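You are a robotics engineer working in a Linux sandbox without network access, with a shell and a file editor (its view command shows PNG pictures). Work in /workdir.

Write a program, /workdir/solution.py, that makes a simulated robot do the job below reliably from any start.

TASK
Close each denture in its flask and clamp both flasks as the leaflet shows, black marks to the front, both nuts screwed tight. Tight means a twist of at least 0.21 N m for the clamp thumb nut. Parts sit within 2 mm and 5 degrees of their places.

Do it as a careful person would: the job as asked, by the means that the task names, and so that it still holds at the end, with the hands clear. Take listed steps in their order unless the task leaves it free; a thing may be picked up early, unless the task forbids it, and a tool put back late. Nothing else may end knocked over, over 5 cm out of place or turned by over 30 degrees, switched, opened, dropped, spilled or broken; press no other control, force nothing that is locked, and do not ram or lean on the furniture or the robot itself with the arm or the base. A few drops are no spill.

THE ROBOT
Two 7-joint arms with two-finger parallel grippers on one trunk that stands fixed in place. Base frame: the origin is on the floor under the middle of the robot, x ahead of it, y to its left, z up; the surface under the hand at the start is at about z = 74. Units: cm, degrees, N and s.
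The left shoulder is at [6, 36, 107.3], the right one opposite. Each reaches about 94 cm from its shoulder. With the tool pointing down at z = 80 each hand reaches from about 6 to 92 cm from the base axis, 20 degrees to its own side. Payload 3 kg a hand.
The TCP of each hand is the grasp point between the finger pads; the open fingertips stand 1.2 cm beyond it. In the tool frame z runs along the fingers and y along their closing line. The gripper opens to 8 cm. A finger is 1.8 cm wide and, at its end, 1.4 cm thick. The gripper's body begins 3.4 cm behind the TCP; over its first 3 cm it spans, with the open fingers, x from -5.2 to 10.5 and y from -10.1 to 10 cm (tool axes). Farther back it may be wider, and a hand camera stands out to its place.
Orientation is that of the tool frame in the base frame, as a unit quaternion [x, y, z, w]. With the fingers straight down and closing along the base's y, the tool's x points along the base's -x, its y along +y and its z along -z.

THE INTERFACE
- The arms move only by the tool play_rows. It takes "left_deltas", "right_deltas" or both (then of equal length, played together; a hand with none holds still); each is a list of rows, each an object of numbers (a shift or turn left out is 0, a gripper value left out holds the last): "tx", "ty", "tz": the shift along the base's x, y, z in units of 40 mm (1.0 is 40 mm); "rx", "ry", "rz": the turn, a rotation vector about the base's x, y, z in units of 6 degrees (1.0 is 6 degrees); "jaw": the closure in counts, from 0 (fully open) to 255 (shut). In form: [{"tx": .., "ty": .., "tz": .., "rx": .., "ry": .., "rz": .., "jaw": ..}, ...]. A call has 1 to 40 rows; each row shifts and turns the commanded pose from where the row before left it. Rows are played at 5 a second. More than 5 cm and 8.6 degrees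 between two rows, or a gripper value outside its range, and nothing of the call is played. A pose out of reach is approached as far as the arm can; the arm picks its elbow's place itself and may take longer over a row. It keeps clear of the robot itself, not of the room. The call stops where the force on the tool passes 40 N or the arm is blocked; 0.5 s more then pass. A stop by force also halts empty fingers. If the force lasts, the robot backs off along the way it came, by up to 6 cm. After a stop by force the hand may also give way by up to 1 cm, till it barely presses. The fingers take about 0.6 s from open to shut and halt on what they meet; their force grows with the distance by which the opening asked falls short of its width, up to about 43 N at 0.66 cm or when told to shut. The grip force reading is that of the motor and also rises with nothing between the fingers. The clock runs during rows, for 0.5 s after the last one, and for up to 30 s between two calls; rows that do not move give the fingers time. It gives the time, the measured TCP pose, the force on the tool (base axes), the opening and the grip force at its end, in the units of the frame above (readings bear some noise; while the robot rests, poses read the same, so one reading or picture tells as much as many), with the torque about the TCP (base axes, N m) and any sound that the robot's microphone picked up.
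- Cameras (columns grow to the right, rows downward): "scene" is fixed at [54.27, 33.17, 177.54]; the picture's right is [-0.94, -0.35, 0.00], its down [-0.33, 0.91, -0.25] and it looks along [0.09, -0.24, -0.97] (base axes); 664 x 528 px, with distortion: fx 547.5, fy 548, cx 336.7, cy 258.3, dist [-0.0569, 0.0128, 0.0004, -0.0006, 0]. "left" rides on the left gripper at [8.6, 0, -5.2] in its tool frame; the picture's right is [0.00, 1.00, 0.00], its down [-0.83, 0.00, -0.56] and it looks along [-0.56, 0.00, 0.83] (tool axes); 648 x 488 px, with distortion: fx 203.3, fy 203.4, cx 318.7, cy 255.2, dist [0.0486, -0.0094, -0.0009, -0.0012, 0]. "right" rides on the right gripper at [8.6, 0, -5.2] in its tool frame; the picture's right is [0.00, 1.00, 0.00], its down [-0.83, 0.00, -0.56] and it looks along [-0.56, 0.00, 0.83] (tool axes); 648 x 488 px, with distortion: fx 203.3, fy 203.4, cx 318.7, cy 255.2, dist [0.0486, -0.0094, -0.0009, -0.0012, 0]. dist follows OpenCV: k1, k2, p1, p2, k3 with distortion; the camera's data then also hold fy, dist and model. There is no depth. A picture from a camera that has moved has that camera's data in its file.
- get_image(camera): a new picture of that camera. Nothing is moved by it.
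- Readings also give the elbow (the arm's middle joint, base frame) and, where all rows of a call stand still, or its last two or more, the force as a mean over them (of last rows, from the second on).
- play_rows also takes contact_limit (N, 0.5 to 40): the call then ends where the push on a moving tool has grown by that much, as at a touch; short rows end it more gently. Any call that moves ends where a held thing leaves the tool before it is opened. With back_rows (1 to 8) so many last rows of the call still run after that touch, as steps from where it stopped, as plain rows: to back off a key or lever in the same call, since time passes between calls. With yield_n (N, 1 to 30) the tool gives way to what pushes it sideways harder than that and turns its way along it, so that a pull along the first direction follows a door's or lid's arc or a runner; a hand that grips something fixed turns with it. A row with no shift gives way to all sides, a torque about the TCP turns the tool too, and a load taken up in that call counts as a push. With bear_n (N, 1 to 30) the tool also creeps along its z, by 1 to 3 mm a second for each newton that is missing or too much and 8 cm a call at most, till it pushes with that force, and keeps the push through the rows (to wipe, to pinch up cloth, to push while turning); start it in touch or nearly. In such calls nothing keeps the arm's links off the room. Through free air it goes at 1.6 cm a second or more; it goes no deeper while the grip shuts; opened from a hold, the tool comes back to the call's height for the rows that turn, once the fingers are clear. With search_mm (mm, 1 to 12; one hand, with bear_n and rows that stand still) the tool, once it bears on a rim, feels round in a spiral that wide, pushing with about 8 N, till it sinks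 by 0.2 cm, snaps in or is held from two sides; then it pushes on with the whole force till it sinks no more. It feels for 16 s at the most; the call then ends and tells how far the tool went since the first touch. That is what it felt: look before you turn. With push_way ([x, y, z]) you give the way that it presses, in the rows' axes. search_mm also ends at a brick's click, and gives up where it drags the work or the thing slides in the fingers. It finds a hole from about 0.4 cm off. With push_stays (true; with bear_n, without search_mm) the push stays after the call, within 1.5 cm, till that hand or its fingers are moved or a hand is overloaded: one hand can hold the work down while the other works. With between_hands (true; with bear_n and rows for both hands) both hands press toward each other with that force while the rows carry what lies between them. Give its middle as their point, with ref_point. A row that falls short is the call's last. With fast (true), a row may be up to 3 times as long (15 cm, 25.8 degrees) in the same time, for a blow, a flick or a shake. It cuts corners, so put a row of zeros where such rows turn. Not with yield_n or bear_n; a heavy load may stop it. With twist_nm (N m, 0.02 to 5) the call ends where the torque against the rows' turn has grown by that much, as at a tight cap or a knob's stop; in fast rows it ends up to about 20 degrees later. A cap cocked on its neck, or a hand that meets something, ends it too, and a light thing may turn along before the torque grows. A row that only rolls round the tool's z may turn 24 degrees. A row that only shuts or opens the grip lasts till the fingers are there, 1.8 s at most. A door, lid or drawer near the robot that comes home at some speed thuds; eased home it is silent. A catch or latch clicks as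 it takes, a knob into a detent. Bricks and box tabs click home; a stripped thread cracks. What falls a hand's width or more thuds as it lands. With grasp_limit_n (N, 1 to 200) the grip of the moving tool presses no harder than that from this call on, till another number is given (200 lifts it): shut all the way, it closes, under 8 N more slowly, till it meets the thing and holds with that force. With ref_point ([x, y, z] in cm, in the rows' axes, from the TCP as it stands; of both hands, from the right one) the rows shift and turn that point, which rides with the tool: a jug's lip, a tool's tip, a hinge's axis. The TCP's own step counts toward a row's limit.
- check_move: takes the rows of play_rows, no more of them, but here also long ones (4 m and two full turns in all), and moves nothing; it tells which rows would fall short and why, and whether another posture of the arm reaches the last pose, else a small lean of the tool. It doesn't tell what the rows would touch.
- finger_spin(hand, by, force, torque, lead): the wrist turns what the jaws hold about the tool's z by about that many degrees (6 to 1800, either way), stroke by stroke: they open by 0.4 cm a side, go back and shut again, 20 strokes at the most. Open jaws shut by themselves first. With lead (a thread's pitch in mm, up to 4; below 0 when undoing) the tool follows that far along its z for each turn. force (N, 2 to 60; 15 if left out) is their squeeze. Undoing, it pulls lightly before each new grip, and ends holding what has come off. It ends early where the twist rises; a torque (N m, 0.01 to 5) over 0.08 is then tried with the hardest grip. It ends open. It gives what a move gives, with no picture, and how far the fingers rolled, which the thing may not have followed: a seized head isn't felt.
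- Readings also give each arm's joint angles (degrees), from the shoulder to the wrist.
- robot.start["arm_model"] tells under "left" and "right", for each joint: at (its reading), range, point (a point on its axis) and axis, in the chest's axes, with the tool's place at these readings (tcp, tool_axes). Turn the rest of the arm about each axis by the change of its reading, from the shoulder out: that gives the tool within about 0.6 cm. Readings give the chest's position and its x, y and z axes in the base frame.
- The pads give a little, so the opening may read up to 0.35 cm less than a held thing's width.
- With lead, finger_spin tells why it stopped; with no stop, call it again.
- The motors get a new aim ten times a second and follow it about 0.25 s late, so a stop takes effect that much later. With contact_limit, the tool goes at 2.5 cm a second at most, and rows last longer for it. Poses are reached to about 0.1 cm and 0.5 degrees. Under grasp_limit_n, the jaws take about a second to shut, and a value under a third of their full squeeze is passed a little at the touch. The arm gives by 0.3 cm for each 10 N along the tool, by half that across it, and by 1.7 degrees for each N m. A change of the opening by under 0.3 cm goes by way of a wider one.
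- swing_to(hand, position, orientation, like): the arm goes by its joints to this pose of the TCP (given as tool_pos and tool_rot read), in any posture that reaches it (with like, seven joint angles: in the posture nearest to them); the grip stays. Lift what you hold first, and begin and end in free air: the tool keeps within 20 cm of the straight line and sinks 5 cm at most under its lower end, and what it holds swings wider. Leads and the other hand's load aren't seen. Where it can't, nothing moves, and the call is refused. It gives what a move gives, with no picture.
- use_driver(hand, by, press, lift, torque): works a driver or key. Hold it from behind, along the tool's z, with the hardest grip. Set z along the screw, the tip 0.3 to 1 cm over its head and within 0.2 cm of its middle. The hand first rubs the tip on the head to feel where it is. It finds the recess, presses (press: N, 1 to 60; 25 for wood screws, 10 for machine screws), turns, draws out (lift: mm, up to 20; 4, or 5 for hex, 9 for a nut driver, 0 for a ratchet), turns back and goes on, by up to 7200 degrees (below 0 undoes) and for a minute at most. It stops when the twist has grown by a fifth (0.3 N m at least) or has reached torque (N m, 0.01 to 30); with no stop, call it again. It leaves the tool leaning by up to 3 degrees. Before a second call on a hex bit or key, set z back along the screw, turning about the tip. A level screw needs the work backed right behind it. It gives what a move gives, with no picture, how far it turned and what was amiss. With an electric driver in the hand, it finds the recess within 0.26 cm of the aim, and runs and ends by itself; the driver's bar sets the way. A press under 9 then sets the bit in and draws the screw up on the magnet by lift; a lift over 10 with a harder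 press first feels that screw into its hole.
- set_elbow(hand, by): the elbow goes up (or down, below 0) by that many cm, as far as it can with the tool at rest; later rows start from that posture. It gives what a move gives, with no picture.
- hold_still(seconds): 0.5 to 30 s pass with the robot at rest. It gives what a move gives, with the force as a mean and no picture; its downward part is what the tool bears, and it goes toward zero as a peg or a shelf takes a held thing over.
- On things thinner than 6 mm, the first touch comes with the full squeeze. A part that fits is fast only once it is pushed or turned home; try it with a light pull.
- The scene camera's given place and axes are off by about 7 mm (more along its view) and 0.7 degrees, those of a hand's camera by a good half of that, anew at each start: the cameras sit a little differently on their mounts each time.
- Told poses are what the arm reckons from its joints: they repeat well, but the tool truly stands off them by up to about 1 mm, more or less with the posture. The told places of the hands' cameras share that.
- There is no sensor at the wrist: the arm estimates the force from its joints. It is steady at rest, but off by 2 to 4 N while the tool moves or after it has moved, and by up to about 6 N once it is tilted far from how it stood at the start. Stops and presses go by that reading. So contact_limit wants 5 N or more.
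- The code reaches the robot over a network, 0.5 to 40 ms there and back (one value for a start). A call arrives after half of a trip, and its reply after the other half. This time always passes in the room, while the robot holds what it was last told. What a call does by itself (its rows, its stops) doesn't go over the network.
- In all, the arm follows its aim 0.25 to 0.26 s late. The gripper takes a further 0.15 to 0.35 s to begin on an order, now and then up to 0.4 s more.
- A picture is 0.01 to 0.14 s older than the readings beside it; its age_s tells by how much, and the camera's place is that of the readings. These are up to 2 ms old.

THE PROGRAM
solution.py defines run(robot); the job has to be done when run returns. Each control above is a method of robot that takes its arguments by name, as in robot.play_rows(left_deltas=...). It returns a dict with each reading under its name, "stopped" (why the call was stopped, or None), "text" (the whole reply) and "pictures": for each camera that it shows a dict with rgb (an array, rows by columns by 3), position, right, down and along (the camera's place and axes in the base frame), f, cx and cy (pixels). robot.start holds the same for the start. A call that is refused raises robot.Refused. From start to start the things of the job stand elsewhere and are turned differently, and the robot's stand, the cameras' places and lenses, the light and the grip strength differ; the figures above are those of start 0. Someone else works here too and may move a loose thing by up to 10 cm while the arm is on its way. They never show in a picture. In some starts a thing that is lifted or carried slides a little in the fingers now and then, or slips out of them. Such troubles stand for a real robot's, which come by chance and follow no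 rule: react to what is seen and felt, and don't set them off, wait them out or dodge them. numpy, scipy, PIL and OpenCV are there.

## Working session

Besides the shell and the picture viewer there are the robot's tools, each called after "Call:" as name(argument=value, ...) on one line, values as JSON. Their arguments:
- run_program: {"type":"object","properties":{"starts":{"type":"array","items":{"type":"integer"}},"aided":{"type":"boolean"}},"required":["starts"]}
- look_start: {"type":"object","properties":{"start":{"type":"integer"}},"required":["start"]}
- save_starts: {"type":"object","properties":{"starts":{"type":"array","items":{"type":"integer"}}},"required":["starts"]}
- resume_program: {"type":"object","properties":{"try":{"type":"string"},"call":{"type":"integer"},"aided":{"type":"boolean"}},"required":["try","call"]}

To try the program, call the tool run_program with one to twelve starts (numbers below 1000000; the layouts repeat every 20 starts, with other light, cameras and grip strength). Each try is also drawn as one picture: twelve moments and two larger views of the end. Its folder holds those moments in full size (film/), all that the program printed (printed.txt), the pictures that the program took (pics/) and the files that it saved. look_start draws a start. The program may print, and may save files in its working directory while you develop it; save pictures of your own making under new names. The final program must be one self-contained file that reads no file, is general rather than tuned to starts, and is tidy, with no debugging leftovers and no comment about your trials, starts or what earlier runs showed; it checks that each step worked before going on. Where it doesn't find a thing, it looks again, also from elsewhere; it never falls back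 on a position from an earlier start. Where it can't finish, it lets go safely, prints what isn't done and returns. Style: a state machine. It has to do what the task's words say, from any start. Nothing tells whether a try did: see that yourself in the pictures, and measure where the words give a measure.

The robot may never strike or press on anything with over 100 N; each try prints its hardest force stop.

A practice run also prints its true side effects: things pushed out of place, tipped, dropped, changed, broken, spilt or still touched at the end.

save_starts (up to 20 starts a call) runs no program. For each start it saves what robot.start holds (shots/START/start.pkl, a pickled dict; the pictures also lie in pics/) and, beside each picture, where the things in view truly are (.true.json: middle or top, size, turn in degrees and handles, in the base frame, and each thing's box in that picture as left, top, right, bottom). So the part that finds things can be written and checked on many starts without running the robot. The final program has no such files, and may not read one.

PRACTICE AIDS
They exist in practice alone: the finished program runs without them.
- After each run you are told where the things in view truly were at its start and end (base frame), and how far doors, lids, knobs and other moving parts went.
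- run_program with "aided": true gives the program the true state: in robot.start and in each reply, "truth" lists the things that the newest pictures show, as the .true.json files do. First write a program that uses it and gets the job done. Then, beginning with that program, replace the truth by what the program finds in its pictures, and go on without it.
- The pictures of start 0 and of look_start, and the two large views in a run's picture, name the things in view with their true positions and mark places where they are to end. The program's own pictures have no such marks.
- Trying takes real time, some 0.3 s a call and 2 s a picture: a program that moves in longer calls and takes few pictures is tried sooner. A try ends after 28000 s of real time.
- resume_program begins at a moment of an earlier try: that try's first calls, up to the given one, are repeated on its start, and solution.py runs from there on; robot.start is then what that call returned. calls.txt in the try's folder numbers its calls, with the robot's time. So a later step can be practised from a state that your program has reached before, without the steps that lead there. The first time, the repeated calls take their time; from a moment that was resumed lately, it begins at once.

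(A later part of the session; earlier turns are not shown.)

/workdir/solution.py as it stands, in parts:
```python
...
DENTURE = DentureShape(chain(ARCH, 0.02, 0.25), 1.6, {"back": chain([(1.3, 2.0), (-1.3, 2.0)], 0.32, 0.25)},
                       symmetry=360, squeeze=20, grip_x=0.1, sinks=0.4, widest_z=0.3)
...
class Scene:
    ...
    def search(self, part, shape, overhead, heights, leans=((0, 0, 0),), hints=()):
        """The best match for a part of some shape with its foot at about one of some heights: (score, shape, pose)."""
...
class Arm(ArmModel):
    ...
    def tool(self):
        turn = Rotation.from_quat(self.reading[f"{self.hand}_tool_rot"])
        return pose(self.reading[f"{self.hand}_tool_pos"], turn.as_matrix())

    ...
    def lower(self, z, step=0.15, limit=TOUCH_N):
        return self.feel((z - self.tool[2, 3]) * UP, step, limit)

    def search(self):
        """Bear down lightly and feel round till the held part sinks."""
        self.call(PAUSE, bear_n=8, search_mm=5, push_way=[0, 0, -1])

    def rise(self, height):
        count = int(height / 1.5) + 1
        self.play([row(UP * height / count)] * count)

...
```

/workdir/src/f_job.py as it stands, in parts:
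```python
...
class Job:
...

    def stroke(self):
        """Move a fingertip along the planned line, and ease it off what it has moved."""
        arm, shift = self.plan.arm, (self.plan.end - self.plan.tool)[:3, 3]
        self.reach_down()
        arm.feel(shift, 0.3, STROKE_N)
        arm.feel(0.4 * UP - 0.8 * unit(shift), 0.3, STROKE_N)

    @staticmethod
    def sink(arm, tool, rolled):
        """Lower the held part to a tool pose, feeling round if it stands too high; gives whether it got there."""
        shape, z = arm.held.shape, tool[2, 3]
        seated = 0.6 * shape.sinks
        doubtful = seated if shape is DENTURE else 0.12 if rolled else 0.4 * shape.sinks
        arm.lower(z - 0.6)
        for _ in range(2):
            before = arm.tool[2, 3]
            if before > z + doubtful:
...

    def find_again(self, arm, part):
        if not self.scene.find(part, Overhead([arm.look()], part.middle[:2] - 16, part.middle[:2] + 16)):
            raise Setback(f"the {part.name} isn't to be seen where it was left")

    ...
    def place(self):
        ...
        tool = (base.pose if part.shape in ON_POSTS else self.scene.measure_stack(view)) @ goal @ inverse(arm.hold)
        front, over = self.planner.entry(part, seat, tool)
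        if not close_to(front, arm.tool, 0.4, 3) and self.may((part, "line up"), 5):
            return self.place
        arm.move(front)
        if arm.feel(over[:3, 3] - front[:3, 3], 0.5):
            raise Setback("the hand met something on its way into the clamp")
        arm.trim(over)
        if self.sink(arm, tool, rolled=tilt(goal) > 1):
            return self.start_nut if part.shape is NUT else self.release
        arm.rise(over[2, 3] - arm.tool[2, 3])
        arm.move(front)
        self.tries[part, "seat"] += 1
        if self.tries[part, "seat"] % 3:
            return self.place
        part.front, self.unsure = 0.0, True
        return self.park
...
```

```bash
cd /workdir && cat > tmp/a.py <<'E'
from tmp.ed import ed
ed('f',('''    @staticmethod
    def sink''','''    def find_again'''),'',
'self.sink(arm, tool, rolled','arm.sink(tool, rolled')
ed('e','''    def rise(self''','''    def sink(self, goal, rolled):
        """Lower the held part till the tool is at a pose, feeling round if need be; gives whether it got there."""
        shape, z = self.held.shape, goal[2, 3]
        seated = 0.6 * shape.sinks
        doubtful = seated if shape is DENTURE else 0.12 if rolled else 0.4 * shape.sinks
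        self.lower(z - 0.6)
        for _ in range(2):
            before = self.tool[2, 3]
            if before > z + doubtful:
                self.search()
            if not z + shape.sinks < self.tool[2, 3] < before - 0.2:
                break
            self.lower(z - 0.6)
        return self.tool[2, 3] < z + seated and np.linalg.norm((self.tool - goal)[:2, 3]) < 0.55

    def rise(self''')
E
./py tmp/a.py && sed -i 's|^python3 -c "import ast.*|python3 -c "import runpy;runpy.run_path(\x27solution.py\x27)[\x27run\x27]" \&\& wc -l solution.py|' build && tail -1 build && ./build && sed -n '/def place/,/def release/p' src/f_job.py | tail -22
```

```text
python3 -c "import runpy;runpy.run_path('solution.py')['run']" && wc -l solution.py
2053 solution.py
        if part.shape is DENTURE and not close_to(arm.hold, arm.meant, 0.35, 6):
            return self.park    # one picture doesn't tell well enough which way a denture has slid
        self.measure_base([view], part.pose[2, 3] - BOARD_Z)
        tool = (base.pose if part.shape in ON_POSTS else self.scene.measure_stack(view)) @ goal @ inverse(arm.hold)
        front, over = self.planner.entry(part, seat, tool)
        if not close_to(front, arm.tool, 0.4, 3) and self.may((part, "line up"), 5):
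            return self.place
        arm.move(front)
        if arm.feel(over[:3, 3] - front[:3, 3], 0.5):
            raise Setback("the hand met something on its way into the clamp")
        arm.trim(over)
        if arm.sink(tool, rolled=tilt(goal) > 1):
            return self.start_nut if part.shape is NUT else self.release
        arm.rise(over[2, 3] - arm.tool[2, 3])
        arm.move(front)
        self.tries[part, "seat"] += 1
        if self.tries[part, "seat"] % 3:
            return self.place
        part.front, self.unsure = 0.0, True
        return self.park

    def release(self):
```

Call:
run_program(starts=[70,71,72,73,74,75,76,77,78,79], aided=true)

```text
start 70: the program ran to its end; ended at 1403 s after 663 calls; force stops 0; side effects: none; picture: runs/048_start70/film.png
truly, at the start (base frame, cm): brass flask bottom middle [64.9, 15.8, 76.1], turned 179.0 degrees; pink denture middle [73.5, 26.0, 75.6], turned -90.0 degrees; brass flask ring middle [56.9, 26.6, 76.2], turned 70.0 degrees; brass flask cover middle [75.5, 15.8, 75.6], turned 70.0 degrees; silver flask bottom middle [60.5, -18.6, 76.1], turned 109.0 degrees; red denture middle [73.7, -30.8, 75.6], turned 9.0 degrees; silver flask ring middle [63.5, -30.0, 76.2], turned -90.0 degrees; silver flask cover middle [73.1, -20.5, 75.6], turned -93.0 degrees; blue press bar middle [59.6, -2.4, 75.3], turned 171.0 degrees; yellow clamp spring middle [83.6, -10.9, 75.9], turned -179.0 degrees; yellow clamp spring middle [89.7, -8.3, 75.1], turned 84.0 degrees; clamp thumb nut middle [83.5, -20.3, 75.6], turned -15.0 degrees; clamp thumb nut middle [82.5, -25.8, 75.6], turned -135.0 degrees; teal t-shirt middle [68.6, -55.0, 78.5], its own corners (two of the hem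, then the upper outer ends) [[73.0, -41.4, 74.6], [70.5, -55.0, 74.5], [60.9, -46.4, 74.7], [76.5, -48.0, 74.5]], the middle of its top edge [67.7, -68.9, 75.3], 13% lying open; grey parts board middle [71.0, -1.5, 75.0], turned -90.0 degrees; flask clamp base middle [74.0, -1.5, 83.0], turned -90.0 degrees
truly, at the end (base frame, cm): brass flask bottom middle [73.7, -1.8, 77.8], turned -91.0 degrees; brass flask ring middle [73.7, -1.8, 79.9], turned -91.0 degrees; brass flask cover middle [73.6, -1.8, 81.5], turned -91.0 degrees; silver flask bottom middle [73.7, -1.8, 83.0], turned -91.0 degrees; silver flask ring middle [73.7, -1.8, 85.1], turned -91.0 degrees; silver flask cover middle [73.7, -1.9, 86.7], turned -91.0 degrees; blue press bar middle [73.7, -1.8, 87.4], turned -91.0 degrees; yellow clamp spring middle [73.6, -8.1, 89.0], turned -174.0 degrees; yellow clamp spring middle [73.8, 4.4, 89.0], turned 34.0 degrees; clamp thumb nut middle [73.8, 4.4, 90.9], turned -39.0 degrees; clamp thumb nut middle [73.6, -8.0, 90.9], turned -173.0 degrees; teal t-shirt middle [68.6, -55.0, 78.5], its own corners (two of the hem, then the upper outer ends) [[73.0, -41.4, 74.6], [70.5, -55.0, 74.5], [60.9, -46.4, 74.7], [76.5, -48.0, 74.5]], the middle of its top edge [67.7, -68.9, 75.3], 13% lying open; folded teal t-shirt middle [75.1, 50.3, 76.9], turned -89.0 degrees; folded teal t-shirt middle [75.7, 50.7, 74.9], turned -91.0 degrees; grey laundry basket middle [81.5, -55.0, 76.5], turned -90.0 degrees; teal t-shirt middle [93.6, -55.0, 78.5], its own corners (two of the hem, then the upper outer ends) [[96.0, -40.9, 74.6], [95.4, -54.8, 74.5], [84.8, -47.6, 74.7], [100.4, -47.0, 74.5]], the middle of its top edge [94.6, -69.0, 75.3], 13% lying open
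Both flasks are closed and clamped.

start 71: the program ran to its end; ended at 1364 s after 637 calls; force stops 0; side effects: none; picture: runs/048_start71/film.png
truly, at the start (base frame, cm): brass flask bottom middle [83.3, -1.2, 76.1], turned 92.0 degrees; pink denture middle [73.5, 31.0, 75.6], turned -90.0 degrees; brass flask ring middle [55.8, 29.0, 76.2], turned 17.0 degrees; brass flask cover middle [62.3, 18.4, 75.6], turned 117.0 degrees; silver flask bottom middle [55.6, -15.9, 76.0], turned 91.0 degrees; red denture middle [73.5, -24.0, 75.6], turned -90.0 degrees; silver flask ring middle [63.5, -25.0, 76.2], turned -90.0 degrees; silver flask cover middle [85.5, 12.7, 75.6], turned 125.0 degrees; blue press bar middle [59.0, -0.7, 75.3], turned 18.0 degrees; yellow clamp spring middle [79.6, 29.0, 75.9], turned -147.0 degrees; yellow clamp spring middle [83.3, 33.2, 75.9], turned -123.0 degrees; clamp thumb nut middle [83.2, -10.8, 75.6], turned 46.0 degrees; clamp thumb nut middle [82.0, -18.5, 75.6], turned -90.0 degrees; teal t-shirt middle [68.6, -50.0, 78.5], its own corners (two of the hem, then the upper outer ends) [[73.0, -36.4, 74.6], [70.4, -50.0, 74.5], [60.9, -41.4, 74.7], [76.5, -43.0, 74.5]], the middle of its top edge [67.7, -64.0, 75.3], 13% lying open; flask clamp base middle [74.0, 3.5, 83.0], turned -90.0 degrees; grey parts board middle [71.0, 3.5, 75.0], turned -90.0 degrees
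truly, at the end (base frame, cm): brass flask bottom middle [74.0, 3.3, 77.8], turned -90.0 degrees; brass flask ring middle [73.9, 3.3, 79.9], turned -90.0 degrees; brass flask cover middle [73.9, 3.3, 81.5], turned -90.0 degrees; silver flask bottom middle [73.9, 3.3, 83.0], turned -90.0 degrees; silver flask ring middle [74.0, 3.3, 85.1], turned -90.0 degrees; silver flask cover middle [74.0, 3.3, 86.7], turned -90.0 degrees; blue press bar middle [74.1, 3.3, 87.4], turned 90.0 degrees; yellow clamp spring middle [74.0, 9.6, 89.0], turned -158.0 degrees; yellow clamp spring middle [73.9, -2.8, 89.0], turned -127.0 degrees; clamp thumb nut middle [74.0, 9.5, 90.9], turned -8.0 degrees; clamp thumb nut middle [74.0, -2.9, 90.9], turned -125.0 degrees; teal t-shirt middle [68.6, -50.0, 78.5], its own corners (two of the hem, then the upper outer ends) [[73.0, -36.4, 74.6], [70.4, -50.0, 74.5], [60.9, -41.4, 74.7], [76.5, -43.0, 74.5]], the middle of its top edge [67.7, -64.0, 75.3], 13% lying open; folded teal t-shirt middle [75.2, 55.2, 76.9], turned -89.0 degrees; folded teal t-shirt middle [75.7, 55.7, 74.9], turned -91.0 degrees; grey laundry basket middle [81.5, -50.0, 76.5], turned -90.0 degrees; teal t-shirt middle [93.6, -50.1, 78.5], its own corners (two of the hem, then the upper outer ends) [[96.0, -36.0, 74.6], [95.4, -49.8, 74.5], [84.8, -42.6, 74.7], [100.4, -42.1, 74.5]], the middle of its top edge [94.6, -64.0, 75.3], 13% lying open
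Both flasks are closed and clamped.

start 72: the program ran to its end; ended at 1466 s after 679 calls; force stops 0; side effects: none; picture: runs/048_start72/film.png
truly, at the start (base frame, cm): brass flask bottom middle [85.6, -5.2, 76.1], turned 98.0 degrees; pink denture middle [73.5, 21.0, 75.6], turned -90.0 degrees; brass flask ring middle [57.3, 11.9, 76.2], turned 0.0 degrees; brass flask cover middle [71.2, 9.0, 75.6], turned -60.0 degrees; silver flask bottom middle [57.1, -22.6, 76.1], turned 13.0 degrees; red denture middle [73.4, -35.9, 75.6], turned 95.0 degrees; silver flask ring middle [65.0, -33.0, 76.2], turned -93.0 degrees; silver flask cover middle [73.5, -23.0, 75.6], turned -90.0 degrees; blue press bar middle [62.5, 19.9, 75.3], turned -1.0 degrees; yellow clamp spring middle [78.4, 18.6, 75.9], turned 86.0 degrees; yellow clamp spring middle [82.0, 20.5, 75.9], turned 34.0 degrees; clamp thumb nut middle [82.4, -18.9, 75.6], turned 25.0 degrees; clamp thumb nut middle [82.0, -28.5, 75.6], turned -90.0 degrees
truly, at the end (base frame, cm): brass flask bottom middle [73.9, -6.7, 77.8], turned -90.0 degrees; brass flask ring middle [73.9, -6.7, 79.9], turned -90.0 degrees; brass flask cover middle [73.9, -6.7, 81.5], turned -90.0 degrees; silver flask bottom middle [73.9, -6.7, 83.0], turned -90.0 degrees; silver flask ring middle [73.9, -6.7, 85.1], turned -90.0 degrees; silver flask cover middle [73.9, -6.7, 86.7], turned -90.0 degrees; blue press bar middle [74.0, -6.7, 87.4], turned 90.0 degrees; yellow clamp spring middle [74.0, -12.8, 89.0], turned -6.0 degrees; clamp thumb nut middle [73.9, -0.5, 90.9], turned -173.0 degrees; clamp thumb nut middle [74.0, -12.9, 90.9], turned -110.0 degrees; folded teal t-shirt middle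 [75.2, 45.2, 76.9], turned -89.0 degrees; teal t-shirt middle [68.6, -60.0, 78.5], its own corners (two of the hem, then the upper outer ends) [[73.0, -46.4, 74.6], [70.4, -60.0, 74.5], [60.9, -51.4, 74.7], [76.4, -53.0, 74.5]], the middle of its top edge [67.7, -74.0, 75.3], 13% lying open; folded teal t-shirt middle [75.7, 45.7, 74.9], turned -91.0 degrees; grey laundry basket middle [81.5, -60.0, 76.5], turned -90.0 degrees; teal t-shirt middle [93.6, -60.1, 78.5], its own corners (two of the hem, then the upper outer ends) [[96.0, -46.0, 74.6], [95.4, -59.8, 74.5], [84.8, -52.6, 74.7], [100.4, -52.1, 74.5]], the middle of its top edge [94.6, -74.0, 75.3], 13% lying open
Both flasks are closed and clamped.

start 73: the program ran to its end; ended at 1399 s after 667 calls; force stops 0; side effects: none; picture: runs/048_start73/film.png
truly, at the start (base frame, cm): brass flask bottom middle [55.6, 26.3, 76.0], turned -15.0 degrees; pink denture middle [73.5, 36.0, 75.6], turned -90.0 degrees; brass flask ring middle [81.9, 37.5, 76.2], turned 83.0 degrees; brass flask cover middle [73.5, 25.0, 75.6], turned -90.0 degrees; silver flask bottom middle [62.8, 12.1, 76.1], turned 82.0 degrees; red denture middle [73.5, -19.0, 75.6], turned -90.0 degrees; silver flask ring middle [57.5, -22.4, 76.2], turned 63.0 degrees; silver flask cover middle [73.5, -8.0, 75.6], turned -90.0 degrees; blue press bar middle [54.5, 6.8, 75.0], turned -94.0 degrees; yellow clamp spring middle [84.0, 0.1, 75.9], turned 100.0 degrees; yellow clamp spring middle [94.3, 33.4, 75.1], turned -7.0 degrees; clamp thumb nut middle [80.7, -4.7, 75.6], turned 66.0 degrees; clamp thumb nut middle [82.0, -13.5, 75.6], turned -90.0 degrees; grey parts board middle [71.0, 8.5, 75.0], turned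 -90.0 degrees; flask clamp base middle [74.0, 8.5, 83.0], turned -90.0 degrees; teal t-shirt middle [68.6, -45.0, 78.5], its own corners (two of the hem, then the upper outer ends) [[73.0, -31.4, 74.6], [70.4, -45.0, 74.5], [60.9, -36.4, 74.7], [76.5, -38.0, 74.5]], the middle of its top edge [67.7, -59.0, 75.3], 13% lying open
truly, at the end (base frame, cm): brass flask bottom middle [74.0, 8.5, 77.8], turned -90.0 degrees; brass flask ring middle [73.9, 8.5, 79.9], turned -90.0 degrees; brass flask cover middle [73.9, 8.5, 81.5], turned -90.0 degrees; silver flask bottom middle [73.9, 8.5, 83.0], turned -91.0 degrees; silver flask ring middle [73.9, 8.5, 85.1], turned -91.0 degrees; silver flask cover middle [73.9, 8.5, 86.7], turned -91.0 degrees; blue press bar middle [73.9, 8.4, 87.4], turned -90.0 degrees; yellow clamp spring middle [73.9, 14.7, 89.0], turned -173.0 degrees; yellow clamp spring middle [74.0, 2.3, 89.0], turned 35.0 degrees; clamp thumb nut middle [74.0, 14.7, 90.9], turned 15.0 degrees; clamp thumb nut middle [74.0, 2.3, 90.9], turned -7.0 degrees; teal t-shirt middle [68.6, -45.0, 78.5], its own corners (two of the hem, then the upper outer ends) [[73.0, -31.4, 74.6], [70.4, -45.0, 74.5], [60.9, -36.4, 74.7], [76.5, -38.0, 74.5]], the middle of its top edge [67.7, -59.0, 75.3], 13% lying open; folded teal t-shirt middle [75.2, 60.2, 76.9], turned -89.0 degrees; grey laundry basket middle [81.5, -45.0, 76.5], turned -90.0 degrees; folded teal t-shirt middle [75.7, 60.7, 74.9], turned -91.0 degrees; teal t-shirt middle [93.6, -45.1, 78.5], its own corners (two of the hem, then the upper outer ends) [[96.0, -31.0, 74.6], [95.4, -44.8, 74.5], [84.8, -37.6, 74.7], [100.4, -37.1, 74.5]], the middle of its top edge [94.6, -59.0, 75.3], 13% lying open
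Both flasks are closed and clamped.

start 74: the program ran to its end; ended at 1511 s after 866 calls; force stops 0; side effects: none; picture: runs/048_start74/film.png
truly, at the start (base frame, cm): brass flask bottom middle [77.3, 27.2, 76.1], turned 31.0 degrees; pink denture middle [73.5, 36.0, 75.6], turned -90.0 degrees; brass flask ring middle [63.5, 37.0, 76.2], turned -90.0 degrees; brass flask cover middle [75.7, -7.1, 75.6], turned -85.0 degrees; silver flask bottom middle [61.3, 12.1, 76.1], turned 83.0 degrees; red denture middle [73.5, -19.0, 75.6], turned -90.0 degrees; silver flask ring middle [56.5, -16.9, 76.2], turned 39.0 degrees; silver flask cover middle [86.9, 14.2, 75.5], turned 113.0 degrees; blue press bar middle [53.5, -0.6, 74.5], turned 89.0 degrees; yellow clamp spring middle [65.4, -5.7, 75.9], turned 129.0 degrees; yellow clamp spring middle [87.5, 3.0, 75.1], turned -134.0 degrees; clamp thumb nut middle [83.8, -6.4, 75.6], turned 80.0 degrees; clamp thumb nut middle [82.3, -16.3, 75.6], turned -146.0 degrees; grey parts board middle [71.0, 8.5, 75.0], turned -90.0 degrees; flask clamp base middle [74.0, 8.5, 83.0], turned -90.0 degrees; teal t-shirt middle [68.6, -45.0, 78.5], its own corners (two of the hem, then the upper outer ends) [[73.0, -31.4, 74.6], [70.5, -45.0, 74.5], [60.9, -36.4, 74.7], [76.5, -38.0, 74.5]], the middle of its top edge [67.7, -58.9, 75.3], 13% lying open
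truly, at the end (base frame, cm): brass flask bottom middle [73.6, 8.6, 77.8], turned -90.0 degrees; brass flask ring middle [73.6, 8.7, 79.9], turned -91.0 degrees; brass flask cover middle [73.5, 8.7, 81.5], turned -91.0 degrees; silver flask bottom middle [73.5, 8.7, 83.0], turned -90.0 degrees; red denture middle [73.5, 8.7, 84.0], turned -90.0 degrees; silver flask ring middle [73.5, 8.7, 85.1], turned -90.0 degrees; silver flask cover middle [90.9, 22.4, 74.8], turned 151.0 degrees; blue press bar middle [53.5, -0.6, 74.5], turned 89.0 degrees; yellow clamp spring middle [65.4, -5.7, 75.9], turned 129.0 degrees; yellow clamp spring middle [67.8, 21.7, 75.9], turned -24.0 degrees; clamp thumb nut middle [83.8, -6.4, 75.6], turned 79.0 degrees; clamp thumb nut middle [82.3, -16.3, 75.6], turned -146.0 degrees; teal t-shirt middle [68.6, -45.0, 78.5], its own corners (two of the hem, then the upper outer ends) [[73.0, -31.4, 74.6], [70.5, -45.0, 74.5], [60.9, -36.4, 74.7], [76.5, -38.0, 74.5]], the middle of its top edge [67.7, -58.9, 75.3], 13% lying open; folded teal t-shirt middle [75.1, 60.3, 76.9], turned -89.0 degrees; grey laundry basket middle [81.5, -45.0, 76.5], turned -90.0 degrees; folded teal t-shirt middle [75.7, 60.7, 74.9], turned -91.0 degrees
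Setback: the brass flask bottom isn't in the fingers as it should be
Setback: the brass flask bottom isn't in the fingers as it should be
Setback: the silver flask cover isn't where it was
Setback: the silver flask cover isn't where it was
Setback: the silver flask cover isn't where it was
Setback: the silver flask cover isn't where it was
Setback: the silver flask cover isn't where it was
Setback: the silver flask cover isn't where it was
Not done: not in the clamp are silver flask cover, blue press bar, yellow spring, yellow spring, black nut, black nut
Not done: the nuts aren't both tight.

start 75: the program ran to its end; ended at 1385 s after 685 calls; force stops 0; side effects: none; picture: runs/048_start75/film.png
truly, at the start (base frame, cm): brass flask bottom middle [63.5, 19.5, 76.1], turned -90.0 degrees; pink denture middle [73.9, 29.5, 75.6], turned 111.0 degrees; brass flask ring middle [60.8, 31.4, 76.2], turned 11.0 degrees; brass flask cover middle [73.5, 20.0, 75.6], turned -90.0 degrees; silver flask bottom middle [57.9, -12.4, 76.1], turned 99.0 degrees; red denture middle [73.5, -24.0, 75.6], turned -90.0 degrees; silver flask ring middle [56.4, -22.6, 76.2], turned 179.0 degrees; silver flask cover middle [73.5, -13.0, 75.6], turned -90.0 degrees; blue press bar middle [62.0, 3.5, 75.3], turned -90.0 degrees; yellow clamp spring middle [58.1, 25.0, 75.9], turned 173.0 degrees; yellow clamp spring middle [87.8, 16.8, 75.1], turned -15.0 degrees; clamp thumb nut middle [80.2, -8.0, 75.6], turned -175.0 degrees; clamp thumb nut middle [80.0, -19.0, 75.6], turned -92.0 degrees; flask clamp base middle [74.0, 3.5, 83.0], turned -90.0 degrees; grey parts board middle [71.0, 3.5, 75.0], turned -90.0 degrees; folded teal t-shirt middle [75.2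, 55.2, 76.9], turned -89.0 degrees
truly, at the end (base frame, cm): brass flask bottom middle [74.0, 3.5, 77.8], turned -90.0 degrees; brass flask ring middle [74.0, 3.5, 79.9], turned -91.0 degrees; brass flask cover middle [74.0, 3.4, 81.5], turned -91.0 degrees; silver flask bottom middle [74.0, 3.4, 83.0], turned -91.0 degrees; silver flask ring middle [74.0, 3.4, 85.1], turned -91.0 degrees; silver flask cover middle [74.0, 3.4, 86.7], turned -91.0 degrees; blue press bar middle [74.0, 3.5, 87.4], turned -91.0 degrees; yellow clamp spring middle [73.9, 9.7, 89.0], turned 166.0 degrees; yellow clamp spring middle [74.0, -2.7, 89.0], turned -22.0 degrees; clamp thumb nut middle [74.0, 9.7, 90.9], turned 173.0 degrees; clamp thumb nut middle [74.0, -2.7, 90.9], turned -125.0 degrees; teal t-shirt middle [68.6, -50.0, 78.5], its own corners (two of the hem, then the upper outer ends) [[73.0, -36.4, 74.6], [70.4, -50.0, 74.5], [60.9, -41.4, 74.7], [76.5, -43.0, 74.5]], the middle of its top edge [67.7, -64.0, 75.3], 13% lying open; folded teal t-shirt middle [75.2, 55.2, 76.9], turned -89.0 degrees; folded teal t-shirt middle [75.7, 55.7, 74.9], turned -91.0 degrees; grey laundry basket middle [81.5, -50.0, 76.5], turned -90.0 degrees; teal t-shirt middle [93.6, -50.1, 78.5], its own corners (two of the hem, then the upper outer ends) [[96.0, -36.0, 74.6], [95.4, -49.8, 74.5], [84.8, -42.6, 74.7], [100.4, -42.1, 74.5]], the middle of its top edge [94.6, -64.0, 75.3], 13% lying open
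Setback: the fingers didn't get down to the brass flask cover
Both flasks are closed and clamped.

start 76: the program ran to its end; ended at 1397 s after 647 calls; force stops 0; side effects: none; picture: runs/048_start76/film.png
truly, at the start (base frame, cm): brass flask bottom middle [59.1, 25.0, 76.1], turned 4.0 degrees; pink denture middle [75.1, 29.9, 75.6], turned 111.0 degrees; brass flask ring middle [84.3, 7.5, 76.2], turned 78.0 degrees; brass flask cover middle [73.5, 20.0, 75.6], turned -90.0 degrees; silver flask bottom middle [60.4, -11.5, 76.1], turned -131.0 degrees; red denture middle [73.5, -24.0, 75.6], turned -90.0 degrees; silver flask ring middle [55.5, -27.6, 76.1], turned -82.0 degrees; silver flask cover middle [71.9, -14.4, 75.6], turned -108.0 degrees; blue press bar middle [60.1, 4.5, 75.3], turned -7.0 degrees; yellow clamp spring middle [88.7, 24.2, 75.1], turned -96.0 degrees; yellow clamp spring middle [65.1, 33.9, 75.9], turned 130.0 degrees; clamp thumb nut middle [83.3, -5.7, 75.6], turned 68.0 degrees; clamp thumb nut middle [83.6, -17.8, 75.6], turned 166.0 degrees; teal t-shirt middle [68.6, -50.0, 78.5], its own corners (two of the hem, then the upper outer ends) [[73.0, -36.4, 74.6], [70.5, -50.0, 74.5], [60.9, -41.4, 74.7], [76.5, -43.0, 74.5]], the middle of its top edge [67.7, -63.9, 75.3], 13% lying open; grey parts board middle [71.0, 3.5, 75.0], turned -90.0 degrees; flask clamp base middle [74.0, 3.5, 83.0], turned -90.0 degrees
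truly, at the end (base frame, cm): brass flask bottom middle [73.9, 3.6, 77.8], turned -90.0 degrees; brass flask ring middle [73.9, 3.6, 79.9], turned -90.0 degrees; brass flask cover middle [74.0, 3.6, 81.5], turned -90.0 degrees; silver flask bottom middle [74.0, 3.5, 83.0], turned -90.0 degrees; silver flask ring middle [74.0, 3.5, 85.1], turned -90.0 degrees; silver flask cover middle [74.0, 3.5, 86.7], turned -90.0 degrees; blue press bar middle [73.9, 3.6, 87.4], turned -91.0 degrees; yellow clamp spring middle [73.9, -2.5, 89.0], turned -101.0 degrees; yellow clamp spring middle [73.9, 9.8, 89.0], turned 125.0 degrees; clamp thumb nut middle [74.0, 9.8, 90.9], turned 47.0 degrees; clamp thumb nut middle [74.0, -2.6, 90.9], turned 7.0 degrees; teal t-shirt middle [68.6, -50.0, 78.5], its own corners (two of the hem, then the upper outer ends) [[73.0, -36.4, 74.6], [70.5, -50.0, 74.5], [60.9, -41.4, 74.7], [76.5, -43.0, 74.5]], the middle of its top edge [67.7, -63.9, 75.3], 13% lying open; folded teal t-shirt middle [75.1, 55.3, 76.9], turned -89.0 degrees; folded teal t-shirt middle [75.7, 55.7, 74.9], turned -91.0 degrees; grey laundry basket middle [81.5, -50.0, 76.5], turned -90.0 degrees; teal t-shirt middle [93.6, -50.0, 78.5], its own corners (two of the hem, then the upper outer ends) [[96.0, -35.9, 74.6], [95.4, -49.8, 74.5], [84.8, -42.6, 74.7], [100.4, -42.0, 74.5]], the middle of its top edge [94.6, -64.0, 75.3], 13% lying open
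Both flasks are closed and clamped.

start 77: the program ran to its end; ended at 1584 s after 746 calls; force stops 0; side effects: none; picture: runs/048_start77/film.png
truly, at the start (base frame, cm): brass flask bottom middle [84.1, 3.1, 76.1], turned -101.0 degrees; pink denture middle [75.9, 23.6, 75.6], turned 128.0 degrees; brass flask ring middle [78.3, 13.9, 76.2], turned -90.0 degrees; brass flask cover middle [65.5, 14.5, 75.6], turned -116.0 degrees; silver flask bottom middle [61.5, -4.4, 76.1], turned -13.0 degrees; red denture middle [73.5, -29.0, 75.6], turned -90.0 degrees; silver flask ring middle [61.1, -32.0, 76.2], turned 88.0 degrees; silver flask cover middle [71.4, -16.8, 75.6], turned -60.0 degrees; blue press bar middle [55.1, 12.0, 75.1], turned 83.0 degrees; yellow clamp spring middle [82.0, 27.1, 75.9], turned 17.0 degrees; yellow clamp spring middle [88.6, 10.8, 75.1], turned -103.0 degrees; clamp thumb nut middle [83.0, -14.2, 75.6], turned -165.0 degrees; clamp thumb nut middle [82.6, -26.4, 75.6], turned 175.0 degrees; grey parts board middle [71.0, -1.5, 75.0], turned -90.0 degrees; flask clamp base middle [74.0, -1.5, 83.0], turned -90.0 degrees
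truly, at the end (base frame, cm): brass flask bottom middle [73.8, -1.7, 77.8], turned -90.0 degrees; brass flask ring middle [73.8, -1.8, 79.9], turned -90.0 degrees; brass flask cover middle [73.8, -1.7, 81.5], turned -90.0 degrees; silver flask bottom middle [73.9, -1.7, 83.0], turned -90.0 degrees; silver flask ring middle [73.9, -1.7, 85.1], turned -90.0 degrees; silver flask cover middle [73.9, -1.6, 86.7], turned -89.0 degrees; blue press bar middle [73.9, -1.6, 87.4], turned 90.0 degrees; yellow clamp spring middle [73.8, 4.4, 89.0], turned 7.0 degrees; yellow clamp spring middle [73.9, -7.9, 89.0], turned -69.0 degrees; clamp thumb nut middle [73.9, 4.5, 90.9], turned 136.0 degrees; clamp thumb nut middle [73.9, -7.9, 90.9], turned 145.0 degrees; teal t-shirt middle [68.6, -55.0, 78.5], its own corners (two of the hem, then the upper outer ends) [[73.0, -41.4, 74.6], [70.4, -55.0, 74.5], [60.9, -46.4, 74.7], [76.5, -48.0, 74.5]], the middle of its top edge [67.7, -69.0, 75.3], 13% lying open; folded teal t-shirt middle [75.2, 50.2, 76.9], turned -89.0 degrees; folded teal t-shirt middle [75.7, 50.7, 74.9], turned -91.0 degrees; grey laundry basket middle [81.5, -55.0, 76.5], turned -90.0 degrees; teal t-shirt middle [93.6, -55.1, 78.5], its own corners (two of the hem, then the upper outer ends) [[96.0, -41.0, 74.6], [95.4, -54.8, 74.5], [84.8, -47.6, 74.7], [100.4, -47.1, 74.5]], the middle of its top edge [94.6, -69.0, 75.3], 13% lying open
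Both flasks are closed and clamped.

start 78: the program ran to its end; ended at 1463 s after 697 calls; force stops 0; side effects: none; picture: runs/048_start78/film.png
truly, at the start (base frame, cm): brass flask bottom middle [58.8, 20.5, 76.1], turned -14.0 degrees; pink denture middle [73.5, 31.0, 75.6], turned -90.0 degrees; brass flask ring middle [60.0, 31.7, 76.2], turned 95.0 degrees; brass flask cover middle [73.5, 20.0, 75.6], turned -90.0 degrees; silver flask bottom middle [54.5, 4.5, 75.8], turned 87.0 degrees; red denture middle [73.8, -21.9, 75.6], turned -10.0 degrees; silver flask ring middle [82.7, -26.5, 76.2], turned -3.0 degrees; silver flask cover middle [56.4, -27.8, 75.6], turned 2.0 degrees; blue press bar middle [61.3, -15.7, 75.3], turned -38.0 degrees; yellow clamp spring middle [84.1, -1.9, 75.9], turned 33.0 degrees; yellow clamp spring middle [85.5, 17.8, 75.9], turned -153.0 degrees; clamp thumb nut middle [83.3, -12.8, 75.6], turned -103.0 degrees; clamp thumb nut middle [82.0, -18.5, 75.6], turned -90.0 degrees; flask clamp base middle [74.0, 3.5, 83.0], turned -90.0 degrees; grey parts board middle [71.0, 3.5, 75.0], turned -90.0 degrees; folded teal t-shirt middle [75.1, 55.3, 76.9], turned -89.0 degrees
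truly, at the end (base frame, cm): brass flask bottom middle [73.7, 3.5, 77.8], turned -91.0 degrees; brass flask ring middle [73.7, 3.5, 79.9], turned -91.0 degrees; brass flask cover middle [73.7, 3.5, 81.5], turned -91.0 degrees; silver flask bottom middle [73.7, 3.4, 83.0], turned -91.0 degrees; silver flask ring middle [73.7, 3.4, 85.1], turned -90.0 degrees; silver flask cover middle [73.7, 3.4, 86.7], turned -90.0 degrees; blue press bar middle [73.7, 3.4, 87.4], turned -90.0 degrees; yellow clamp spring middle [73.7, -2.8, 89.0], turned 22.0 degrees; yellow clamp spring middle [73.7, 9.7, 89.0], turned -153.0 degrees; clamp thumb nut middle [73.8, 9.7, 90.9], turned -96.0 degrees; clamp thumb nut middle [73.7, -2.7, 90.9], turned -102.0 degrees; teal t-shirt middle [68.6, -50.0, 78.5], its own corners (two of the hem, then the upper outer ends) [[73.0, -36.4, 74.6], [70.5, -50.0, 74.5], [60.9, -41.4, 74.7], [76.5, -43.0, 74.5]], the middle of its top edge [67.7, -63.9, 75.3], 13% lying open; folded teal t-shirt middle [75.1, 55.3, 76.9], turned -89.0 degrees; folded teal t-shirt middle [75.7, 55.7, 74.9], turned -91.0 degrees; grey laundry basket middle [81.5, -50.0, 76.5], turned -90.0 degrees; teal t-shirt middle [93.6, -50.0, 78.5], its own corners (two of the hem, then the upper outer ends) [[96.0, -35.9, 74.6], [95.4, -49.8, 74.5], [84.8, -42.6, 74.7], [100.4, -42.0, 74.5]], the middle of its top edge [94.6, -64.0, 75.3], 13% lying open
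Both flasks are closed and clamped.

start 79: the program ran to its end; ended at 1304 s after 608 calls; force stops 0; side effects: none; picture: runs/048_start79/film.png
truly, at the start (base frame, cm): brass flask bottom middle [60.4, 21.7, 76.1], turned -7.0 degrees; pink denture middle [72.2, 31.5, 75.6], turned -34.0 degrees; brass flask ring middle [80.8, 31.8, 76.2], turned 82.0 degrees; brass flask cover middle [73.5, 20.0, 75.6], turned -90.0 degrees; silver flask bottom middle [63.4, -9.3, 76.1], turned -100.0 degrees; red denture middle [73.5, -24.0, 75.6], turned -90.0 degrees; silver flask ring middle [83.2, -28.2, 76.2], turned -1.0 degrees; silver flask cover middle [62.3, -26.6, 75.6], turned -153.0 degrees; blue press bar middle [62.3, 5.5, 75.3], turned 95.0 degrees; yellow clamp spring middle [88.9, 16.2, 75.1], turned 57.0 degrees; yellow clamp spring middle [82.1, 19.8, 75.9], turned -170.0 degrees; clamp thumb nut middle [82.0, -13.0, 75.6], turned 141.0 degrees; clamp thumb nut middle [80.7, -21.8, 75.6], turned -117.0 degrees; teal t-shirt middle [68.6, -50.0, 78.5], its own corners (two of the hem, then the upper outer ends) [[73.0, -36.4, 74.6], [70.4, -50.0, 74.5], [60.9, -41.4, 74.7], [76.5, -43.0, 74.5]], the middle of its top edge [67.7, -64.0, 75.3], 13% lying open; flask clamp base middle [74.0, 3.5, 83.0], turned -90.0 degrees; grey parts board middle [71.0, 3.5, 75.0], turned -90.0 degrees
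truly, at the end (base frame, cm): brass flask bottom middle [74.0, 3.4, 77.8], turned -90.0 degrees; brass flask ring middle [73.9, 3.4, 79.9], turned -90.0 degrees; brass flask cover middle [73.9, 3.4, 81.5], turned -90.0 degrees; silver flask bottom middle [74.0, 3.4, 83.0], turned -90.0 degrees; silver flask ring middle [74.0, 3.4, 85.1], turned -90.0 degrees; silver flask cover middle [74.0, 3.4, 86.7], turned -90.0 degrees; blue press bar middle [74.1, 3.4, 87.4], turned 90.0 degrees; yellow clamp spring middle [73.9, -2.7, 89.0], turned -54.0 degrees; yellow clamp spring middle [74.0, 9.8, 89.0], turned -174.0 degrees; clamp thumb nut middle [74.0, 9.7, 90.9], turned 96.0 degrees; clamp thumb nut middle [74.0, -2.7, 90.9], turned -133.0 degrees; teal t-shirt middle [68.6, -50.0, 78.5], its own corners (two of the hem, then the upper outer ends) [[73.0, -36.4, 74.6], [70.4, -50.0, 74.5], [60.9, -41.4, 74.7], [76.5, -43.0, 74.5]], the middle of its top edge [67.7, -64.0, 75.3], 13% lying open; folded teal t-shirt middle [75.2, 55.2, 76.9], turned -89.0 degrees; folded teal t-shirt middle [75.7, 55.7, 74.9], turned -91.0 degrees; grey laundry basket middle [81.5, -50.0, 76.5], turned -90.0 degrees; teal t-shirt middle [93.6, -50.1, 78.5], its own corners (two of the hem, then the upper outer ends) [[96.0, -36.0, 74.6], [95.4, -49.8, 74.5], [84.8, -42.6, 74.7], [100.4, -42.1, 74.5]], the middle of its top edge [94.6, -64.0, 75.3], 13% lying open
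Both flasks are closed and clamped.
```

```bash
cd /workdir && ls && ls runs | tail -25 && ./lg 048_start74 170 | tail -90
```

```text
build
dev.py
ev
lg
lib0.py
meas.py
pics
py
resume
runs
shots
solution.py
src
start0
tmp
045_start66
045_start67
045_start68
045_start69
046_start64
047_start70
047_start71
047_start72
047_start73
047_start74
047_start75
047_start76
047_start77
047_start78
047_start79
048_start70
048_start71
048_start72
048_start73
048_start74
048_start75
048_start76
048_start77
048_start78
048_start79
 155 survey cpu157
 202 CHOOSE brass bottom [77.5 26.8 75.8] c11 left yrp[29. -0. 0.] [-0.4 0. 1.7] o7.4 [] direct f4.6 
 212 SETBACK the brass bottom isn't in the fingers as it should be
 212 recover cpu163
 215 survey cpu163
 261 CHOOSE brass bottom [77.5 26.7 75.8] c11 left yrp[29. -0. 0.] [-0.4 0. 1.7] o7.4 [] direct f4.7 
 273 hold [-0.41 0.03 1.63] pitch 0.3 w5.8 s0.85 ERR [ 0.06 0.11 -0.07] yaw 0.2 tilt 0.2/0
 277 hold [-0.34 0.02 1.63] pitch 0.5 w5.8 s0.80 ERR [-0.06 -0.01 -0.1 ] yaw -0.1 tilt 7.0/7
 277 base s0.53 ERR [0.03 0.09 0.05] yaw -0.5 tilt 0.0/0
 281 lower touch=True above=0.56 
 288 CHECK True brass bottom [ 0.02 -0.04 -0.03 0.04 0.05 -0.09] ERR [-0.02 0.04 -0.06] yaw -0.6 tilt 0.1/0
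 289 CHOOSE pink denture [73.5 36. 75.6] c10 left yrp[-90. 0. -0.] [-0.1 -0. 1.7] o5.5 [] direct f0.0 
 301 hold [-0.25 0.05 1.64] pitch 0.1 w3.88 s0.76 ERR [ 0.06 -0. -0.11] yaw -0.4 tilt 0.1/0
 305 hold [-0.2 0.02 1.67] pitch 0.1 w3.88 s0.71 ERR [ 0.01 -0.03 -0.05] yaw -0.6 tilt 7.1/7
 309 lower touch=True above=0.67 
 316 CHECK True pink denture [-0.04 -0. -0.03 1.62 0.67 1.6 ] ERR [0. 0.1 0.04] yaw 1.1 tilt 1.8/0
 317 CHOOSE brass ring [63.4 37.1 75.9] c10 left yrp[-90. -0. -0.] [-0.4 0. 1.8] o7.4 [] direct f1.9 
 317 find_front cpu171
 323 CHOOSE brass ring [63.4 37.1 75.9] c10 left yrp[-90. -0. -0.] [-0.4 0. 1.8] o7.4 [] direct f4.7 
 334 hold [-0.38 0.05 1.85] pitch 0.2 w5.8 s0.86 ERR [ 0.03 -0.08 -0.04] yaw -0.1 tilt 0.3/0
 338 hold [-0.36 0.02 1.85] pitch 0.2 w5.8 s0.92 ERR [-0.08 -0.03 0.02] yaw 0.4 tilt 7.0/7
 342 lower touch=True above=0.60 
 349 CHECK True brass ring [ 0.01 -0.09 -0.03 0.02 0.11 -0.48] ERR [-0.04 -0.04 -0.06] yaw 0.1 tilt 0.1/0
 350 CHOOSE brass cover [62.7 -0.4 75.3] c11 left yrp[180. 0. -0.] [-0.4 -0. 1.3] o7.4 [] direct f7.5 
 362 hold [-0.38 -0.03 1.28] pitch 0.1 w5.77 s0.94 ERR [-0.07 0.09 -0. ] yaw -0.4 tilt 0.1/0
 366 hold [-0.38 0.02 1.31] pitch 0.1 w5.77 s0.91 ERR [ 0.01 -0.03 -0.06] yaw 0.3 tilt 7.1/7
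 371 lower touch=True above=0.60 
 378 CHECK True brass cover [ 0.04 -0.1 -0.04 0.05 0.03 -0.27] ERR [-0.07 -0.08 -0.07] yaw 0.3 tilt 0.1/0
 380 CHOOSE silver bottom [61.2 12.2 75.8] c33 right yrp[ 83. -9. -12.] [-1.6 0. 2.4] o7.4 [] f6.4 
 390 hold [-1.19 0.33 2.71] pitch 14.6 w5.86 s0.72 ERR [-0.15 0.11 -0.05] yaw -0.7 tilt 0.4/0
 390 park cpu174
 393 lower touch=True above=1.27 
 399 CHOOSE silver bottom [59.7 13.8 75.8] c11 left yrp[60. 0. -0.] [-0.4 -0. 1.7] o7.4 [] direct f13.3 
 410 hold [-0.46 0.01 1.78] pitch 0.4 w5.8 s0.66 ERR [ 0.04 0.15 -0.07] yaw -0.0 tilt 0.3/0
 414 hold [-0.43 -0.01 1.8 ] pitch 0.4 w5.8 s0.69 ERR [-0.06 -0.05 -0.07] yaw 0.1 tilt 7.5/7
 420 lower touch=True above=0.52 
 427 CHECK True silver bottom [-0. -0.13 -0.03 -0.04 0.02 -0.24] ERR [-0. -0.04 -0.06] yaw 0.3 tilt 0.0/0
 429 CHOOSE red denture [ 66. -21.6 75.6] c10 right yrp[89. 0. -0.] [0.1 0. 1.7] o5.5 [] direct f0.0 
 439 hold [-0.03 0.03 1.71] pitch 0.8 w3.88 s0.78 ERR [-0.05 0.01 -0.06] yaw -0.7 tilt 0.8/0
 443 hold [-0.06 0.05 1.72] pitch 0.6 w3.88 s0.79 ERR [-0.09 0.12 -0.09] yaw -0.8 tilt 4.3/4
 453 lower touch=True above=0.55 
 460 CHECK True red denture [ 0.12 -0.26 0.01 0. -0. 0.4 ] ERR [-0.25 -0.08 0.08] yaw -0.2 tilt 0.0/0
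 462 CHOOSE silver ring [ 56.4 -16.8 75.9] c4 left yrp[39. 0. -0.] [-0.4 -0. 1.8] o7.4 [] direct f5.8 
 472 hold [-0.41 0.02 1.85] pitch 0.4 w5.77 s0.86 ERR [-0. 0.13 -0.06] yaw -0.7 tilt 0.4/0
 475 hold [-0.29 -0.01 1.84] pitch 0.4 w5.77 s0.73 ERR [-0.05 0.03 0.03] yaw -0.7 tilt 0.2/1
 481 lower touch=True above=0.61 
 488 CHECK True silver ring [-0. -0.11 -0.02 -0.08 0.09 -0.19] ERR [ 0.02 -0.05 -0.05] yaw -0.6 tilt 0.1/0
 489 CHOOSE silver cover [86.8 14.3 75.1] c39 left yrp[114. 8. 40.] [ 2.8 -0.1 1.6] o7.4 [] f9.2 
 494 MOVED silver cover [[86.9, 14.2, 75.5]] -> [91.8, 19.1, 74.8]
 494 SETBACK the silver cover isn't where it was
 494 recover cpu177
 496 survey cpu177
 541 CHECK True silver ring [-0.02 -0.09 -0.02 -0.02 0.03 0.22] ERR [-0.04 0.03 -0.05] yaw -0.5 tilt 0.0/0
 543 CHOOSE silver cover [91.7 19.2 74.5] c68 left PULL[-2.7 4.6] yrp[120. -0. 44.] [3. 0.5 2.6] o0.0 [] f3.7 
 548 pull cpu187
 556 CHOOSE silver cover [90.8 20.5 74.5] c66 left PULL[-1.7 2.9] yrp[120. 0. 44.] [2.9 0.4 2.6] o0.0 [] f0.0 
 559 pull cpu194
 567 CHOOSE silver cover [90.7 20.7 74.5] c65 left PULL[-1.7 2.9] yrp[120. 0. 44.] [2.9 0.4 2.6] o0.0 [] f0.0 
 570 SETBACK the silver cover isn't where it was
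 570 recover cpu202
 572 survey cpu202
 616 CHECK True silver ring [-0.02 -0.09 -0.02 -0.06 0.02 0.19] ERR [-0.04 0.03 -0.05] yaw -0.6 tilt 0.1/0
 618 CHOOSE silver cover [90.7 20.7 74.5] c65 left PULL[-1.7 2.9] yrp[120. -0. 44.] [2.9 0.4 2.6] o0.0 [] f7.6 
 622 SETBACK the silver cover isn't where it was
 622 recover cpu215
 624 survey cpu215
 668 CHECK True silver ring [-0.03 -0.09 -0.02 -0.09 0.04 0.28] ERR [-0.03 0.05 -0.05] yaw -0.5 tilt 0.1/0
 670 CHOOSE silver cover [90.7 20.7 74.5] c65 left PULL[-1.7 2.9] yrp[120. -0. 44.] [2.9 0.4 2.6] o0.0 [] f7.7 
 674 SETBACK the silver cover isn't where it was
 674 recover cpu227
 676 survey cpu227
 721 CHECK True silver ring [-0.03 -0.09 -0.02 -0.09 0.01 0.24] ERR [-0.05 0.04 -0.05] yaw -0.5 tilt 0.1/0
 723 CHOOSE silver cover [90.7 20.7 74.5] c65 left PULL[-1.7 2.9] yrp[120. 0. 44.] [2.9 0.4 2.6] o0.0 [] f6.2 
 727 pull cpu240
 741 CHOOSE silver cover [90.7 22. 74.5] c65 left PULL[-1.7 2.9] yrp[120. 0. 44.] [3. 0.4 2.6] o0.0 [] f0.0 
 744 SETBACK the silver cover isn't where it was
 744 recover cpu246
 746 survey cpu246
 793 CHECK True silver ring [-0.03 -0.08 -0.03 -0.02 0.03 0.26] ERR [-0.04 0.04 -0.06] yaw -0.5 tilt 0.0/0
 795 CHOOSE silver cover [90.7 22. 74.5] c64 left PULL[-1.7 2.9] yrp[120. -0. 44.] [3. 0.4 2.6] o0.0 [] f5.0 
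 799 SETBACK the silver cover isn't where it was
 799 recover cpu257
 801 survey cpu257
 843 UNWIND set_elbow [-42.1, 16.4, 35.1, 109.8, -11.1, 57.2, -2.1] []
 850 CHECK True silver ring [-0.02 -0.08 -0.01 -0.03 0.04 0.28] ERR [-0.05 0.04 -0.04] yaw -0.5 tilt 0.1/0
 852 CHOOSE silver cover [90.7 22. 74.5] c64 left PULL[-1.7 2.9] yrp[120. 0. 44.] [3. 0.4 2.6] o0.0 [] f4.9 
 856 pull cpu269
 865 CHOOSE silver cover [90.8 22.5 74.5] c64 left PULL[-1.7 2.9] yrp[120. 0. 44.] [3. 0.5 2.6] o0.0 [] f0.0 
 865 finish cpu275
 866 end cpu275
```

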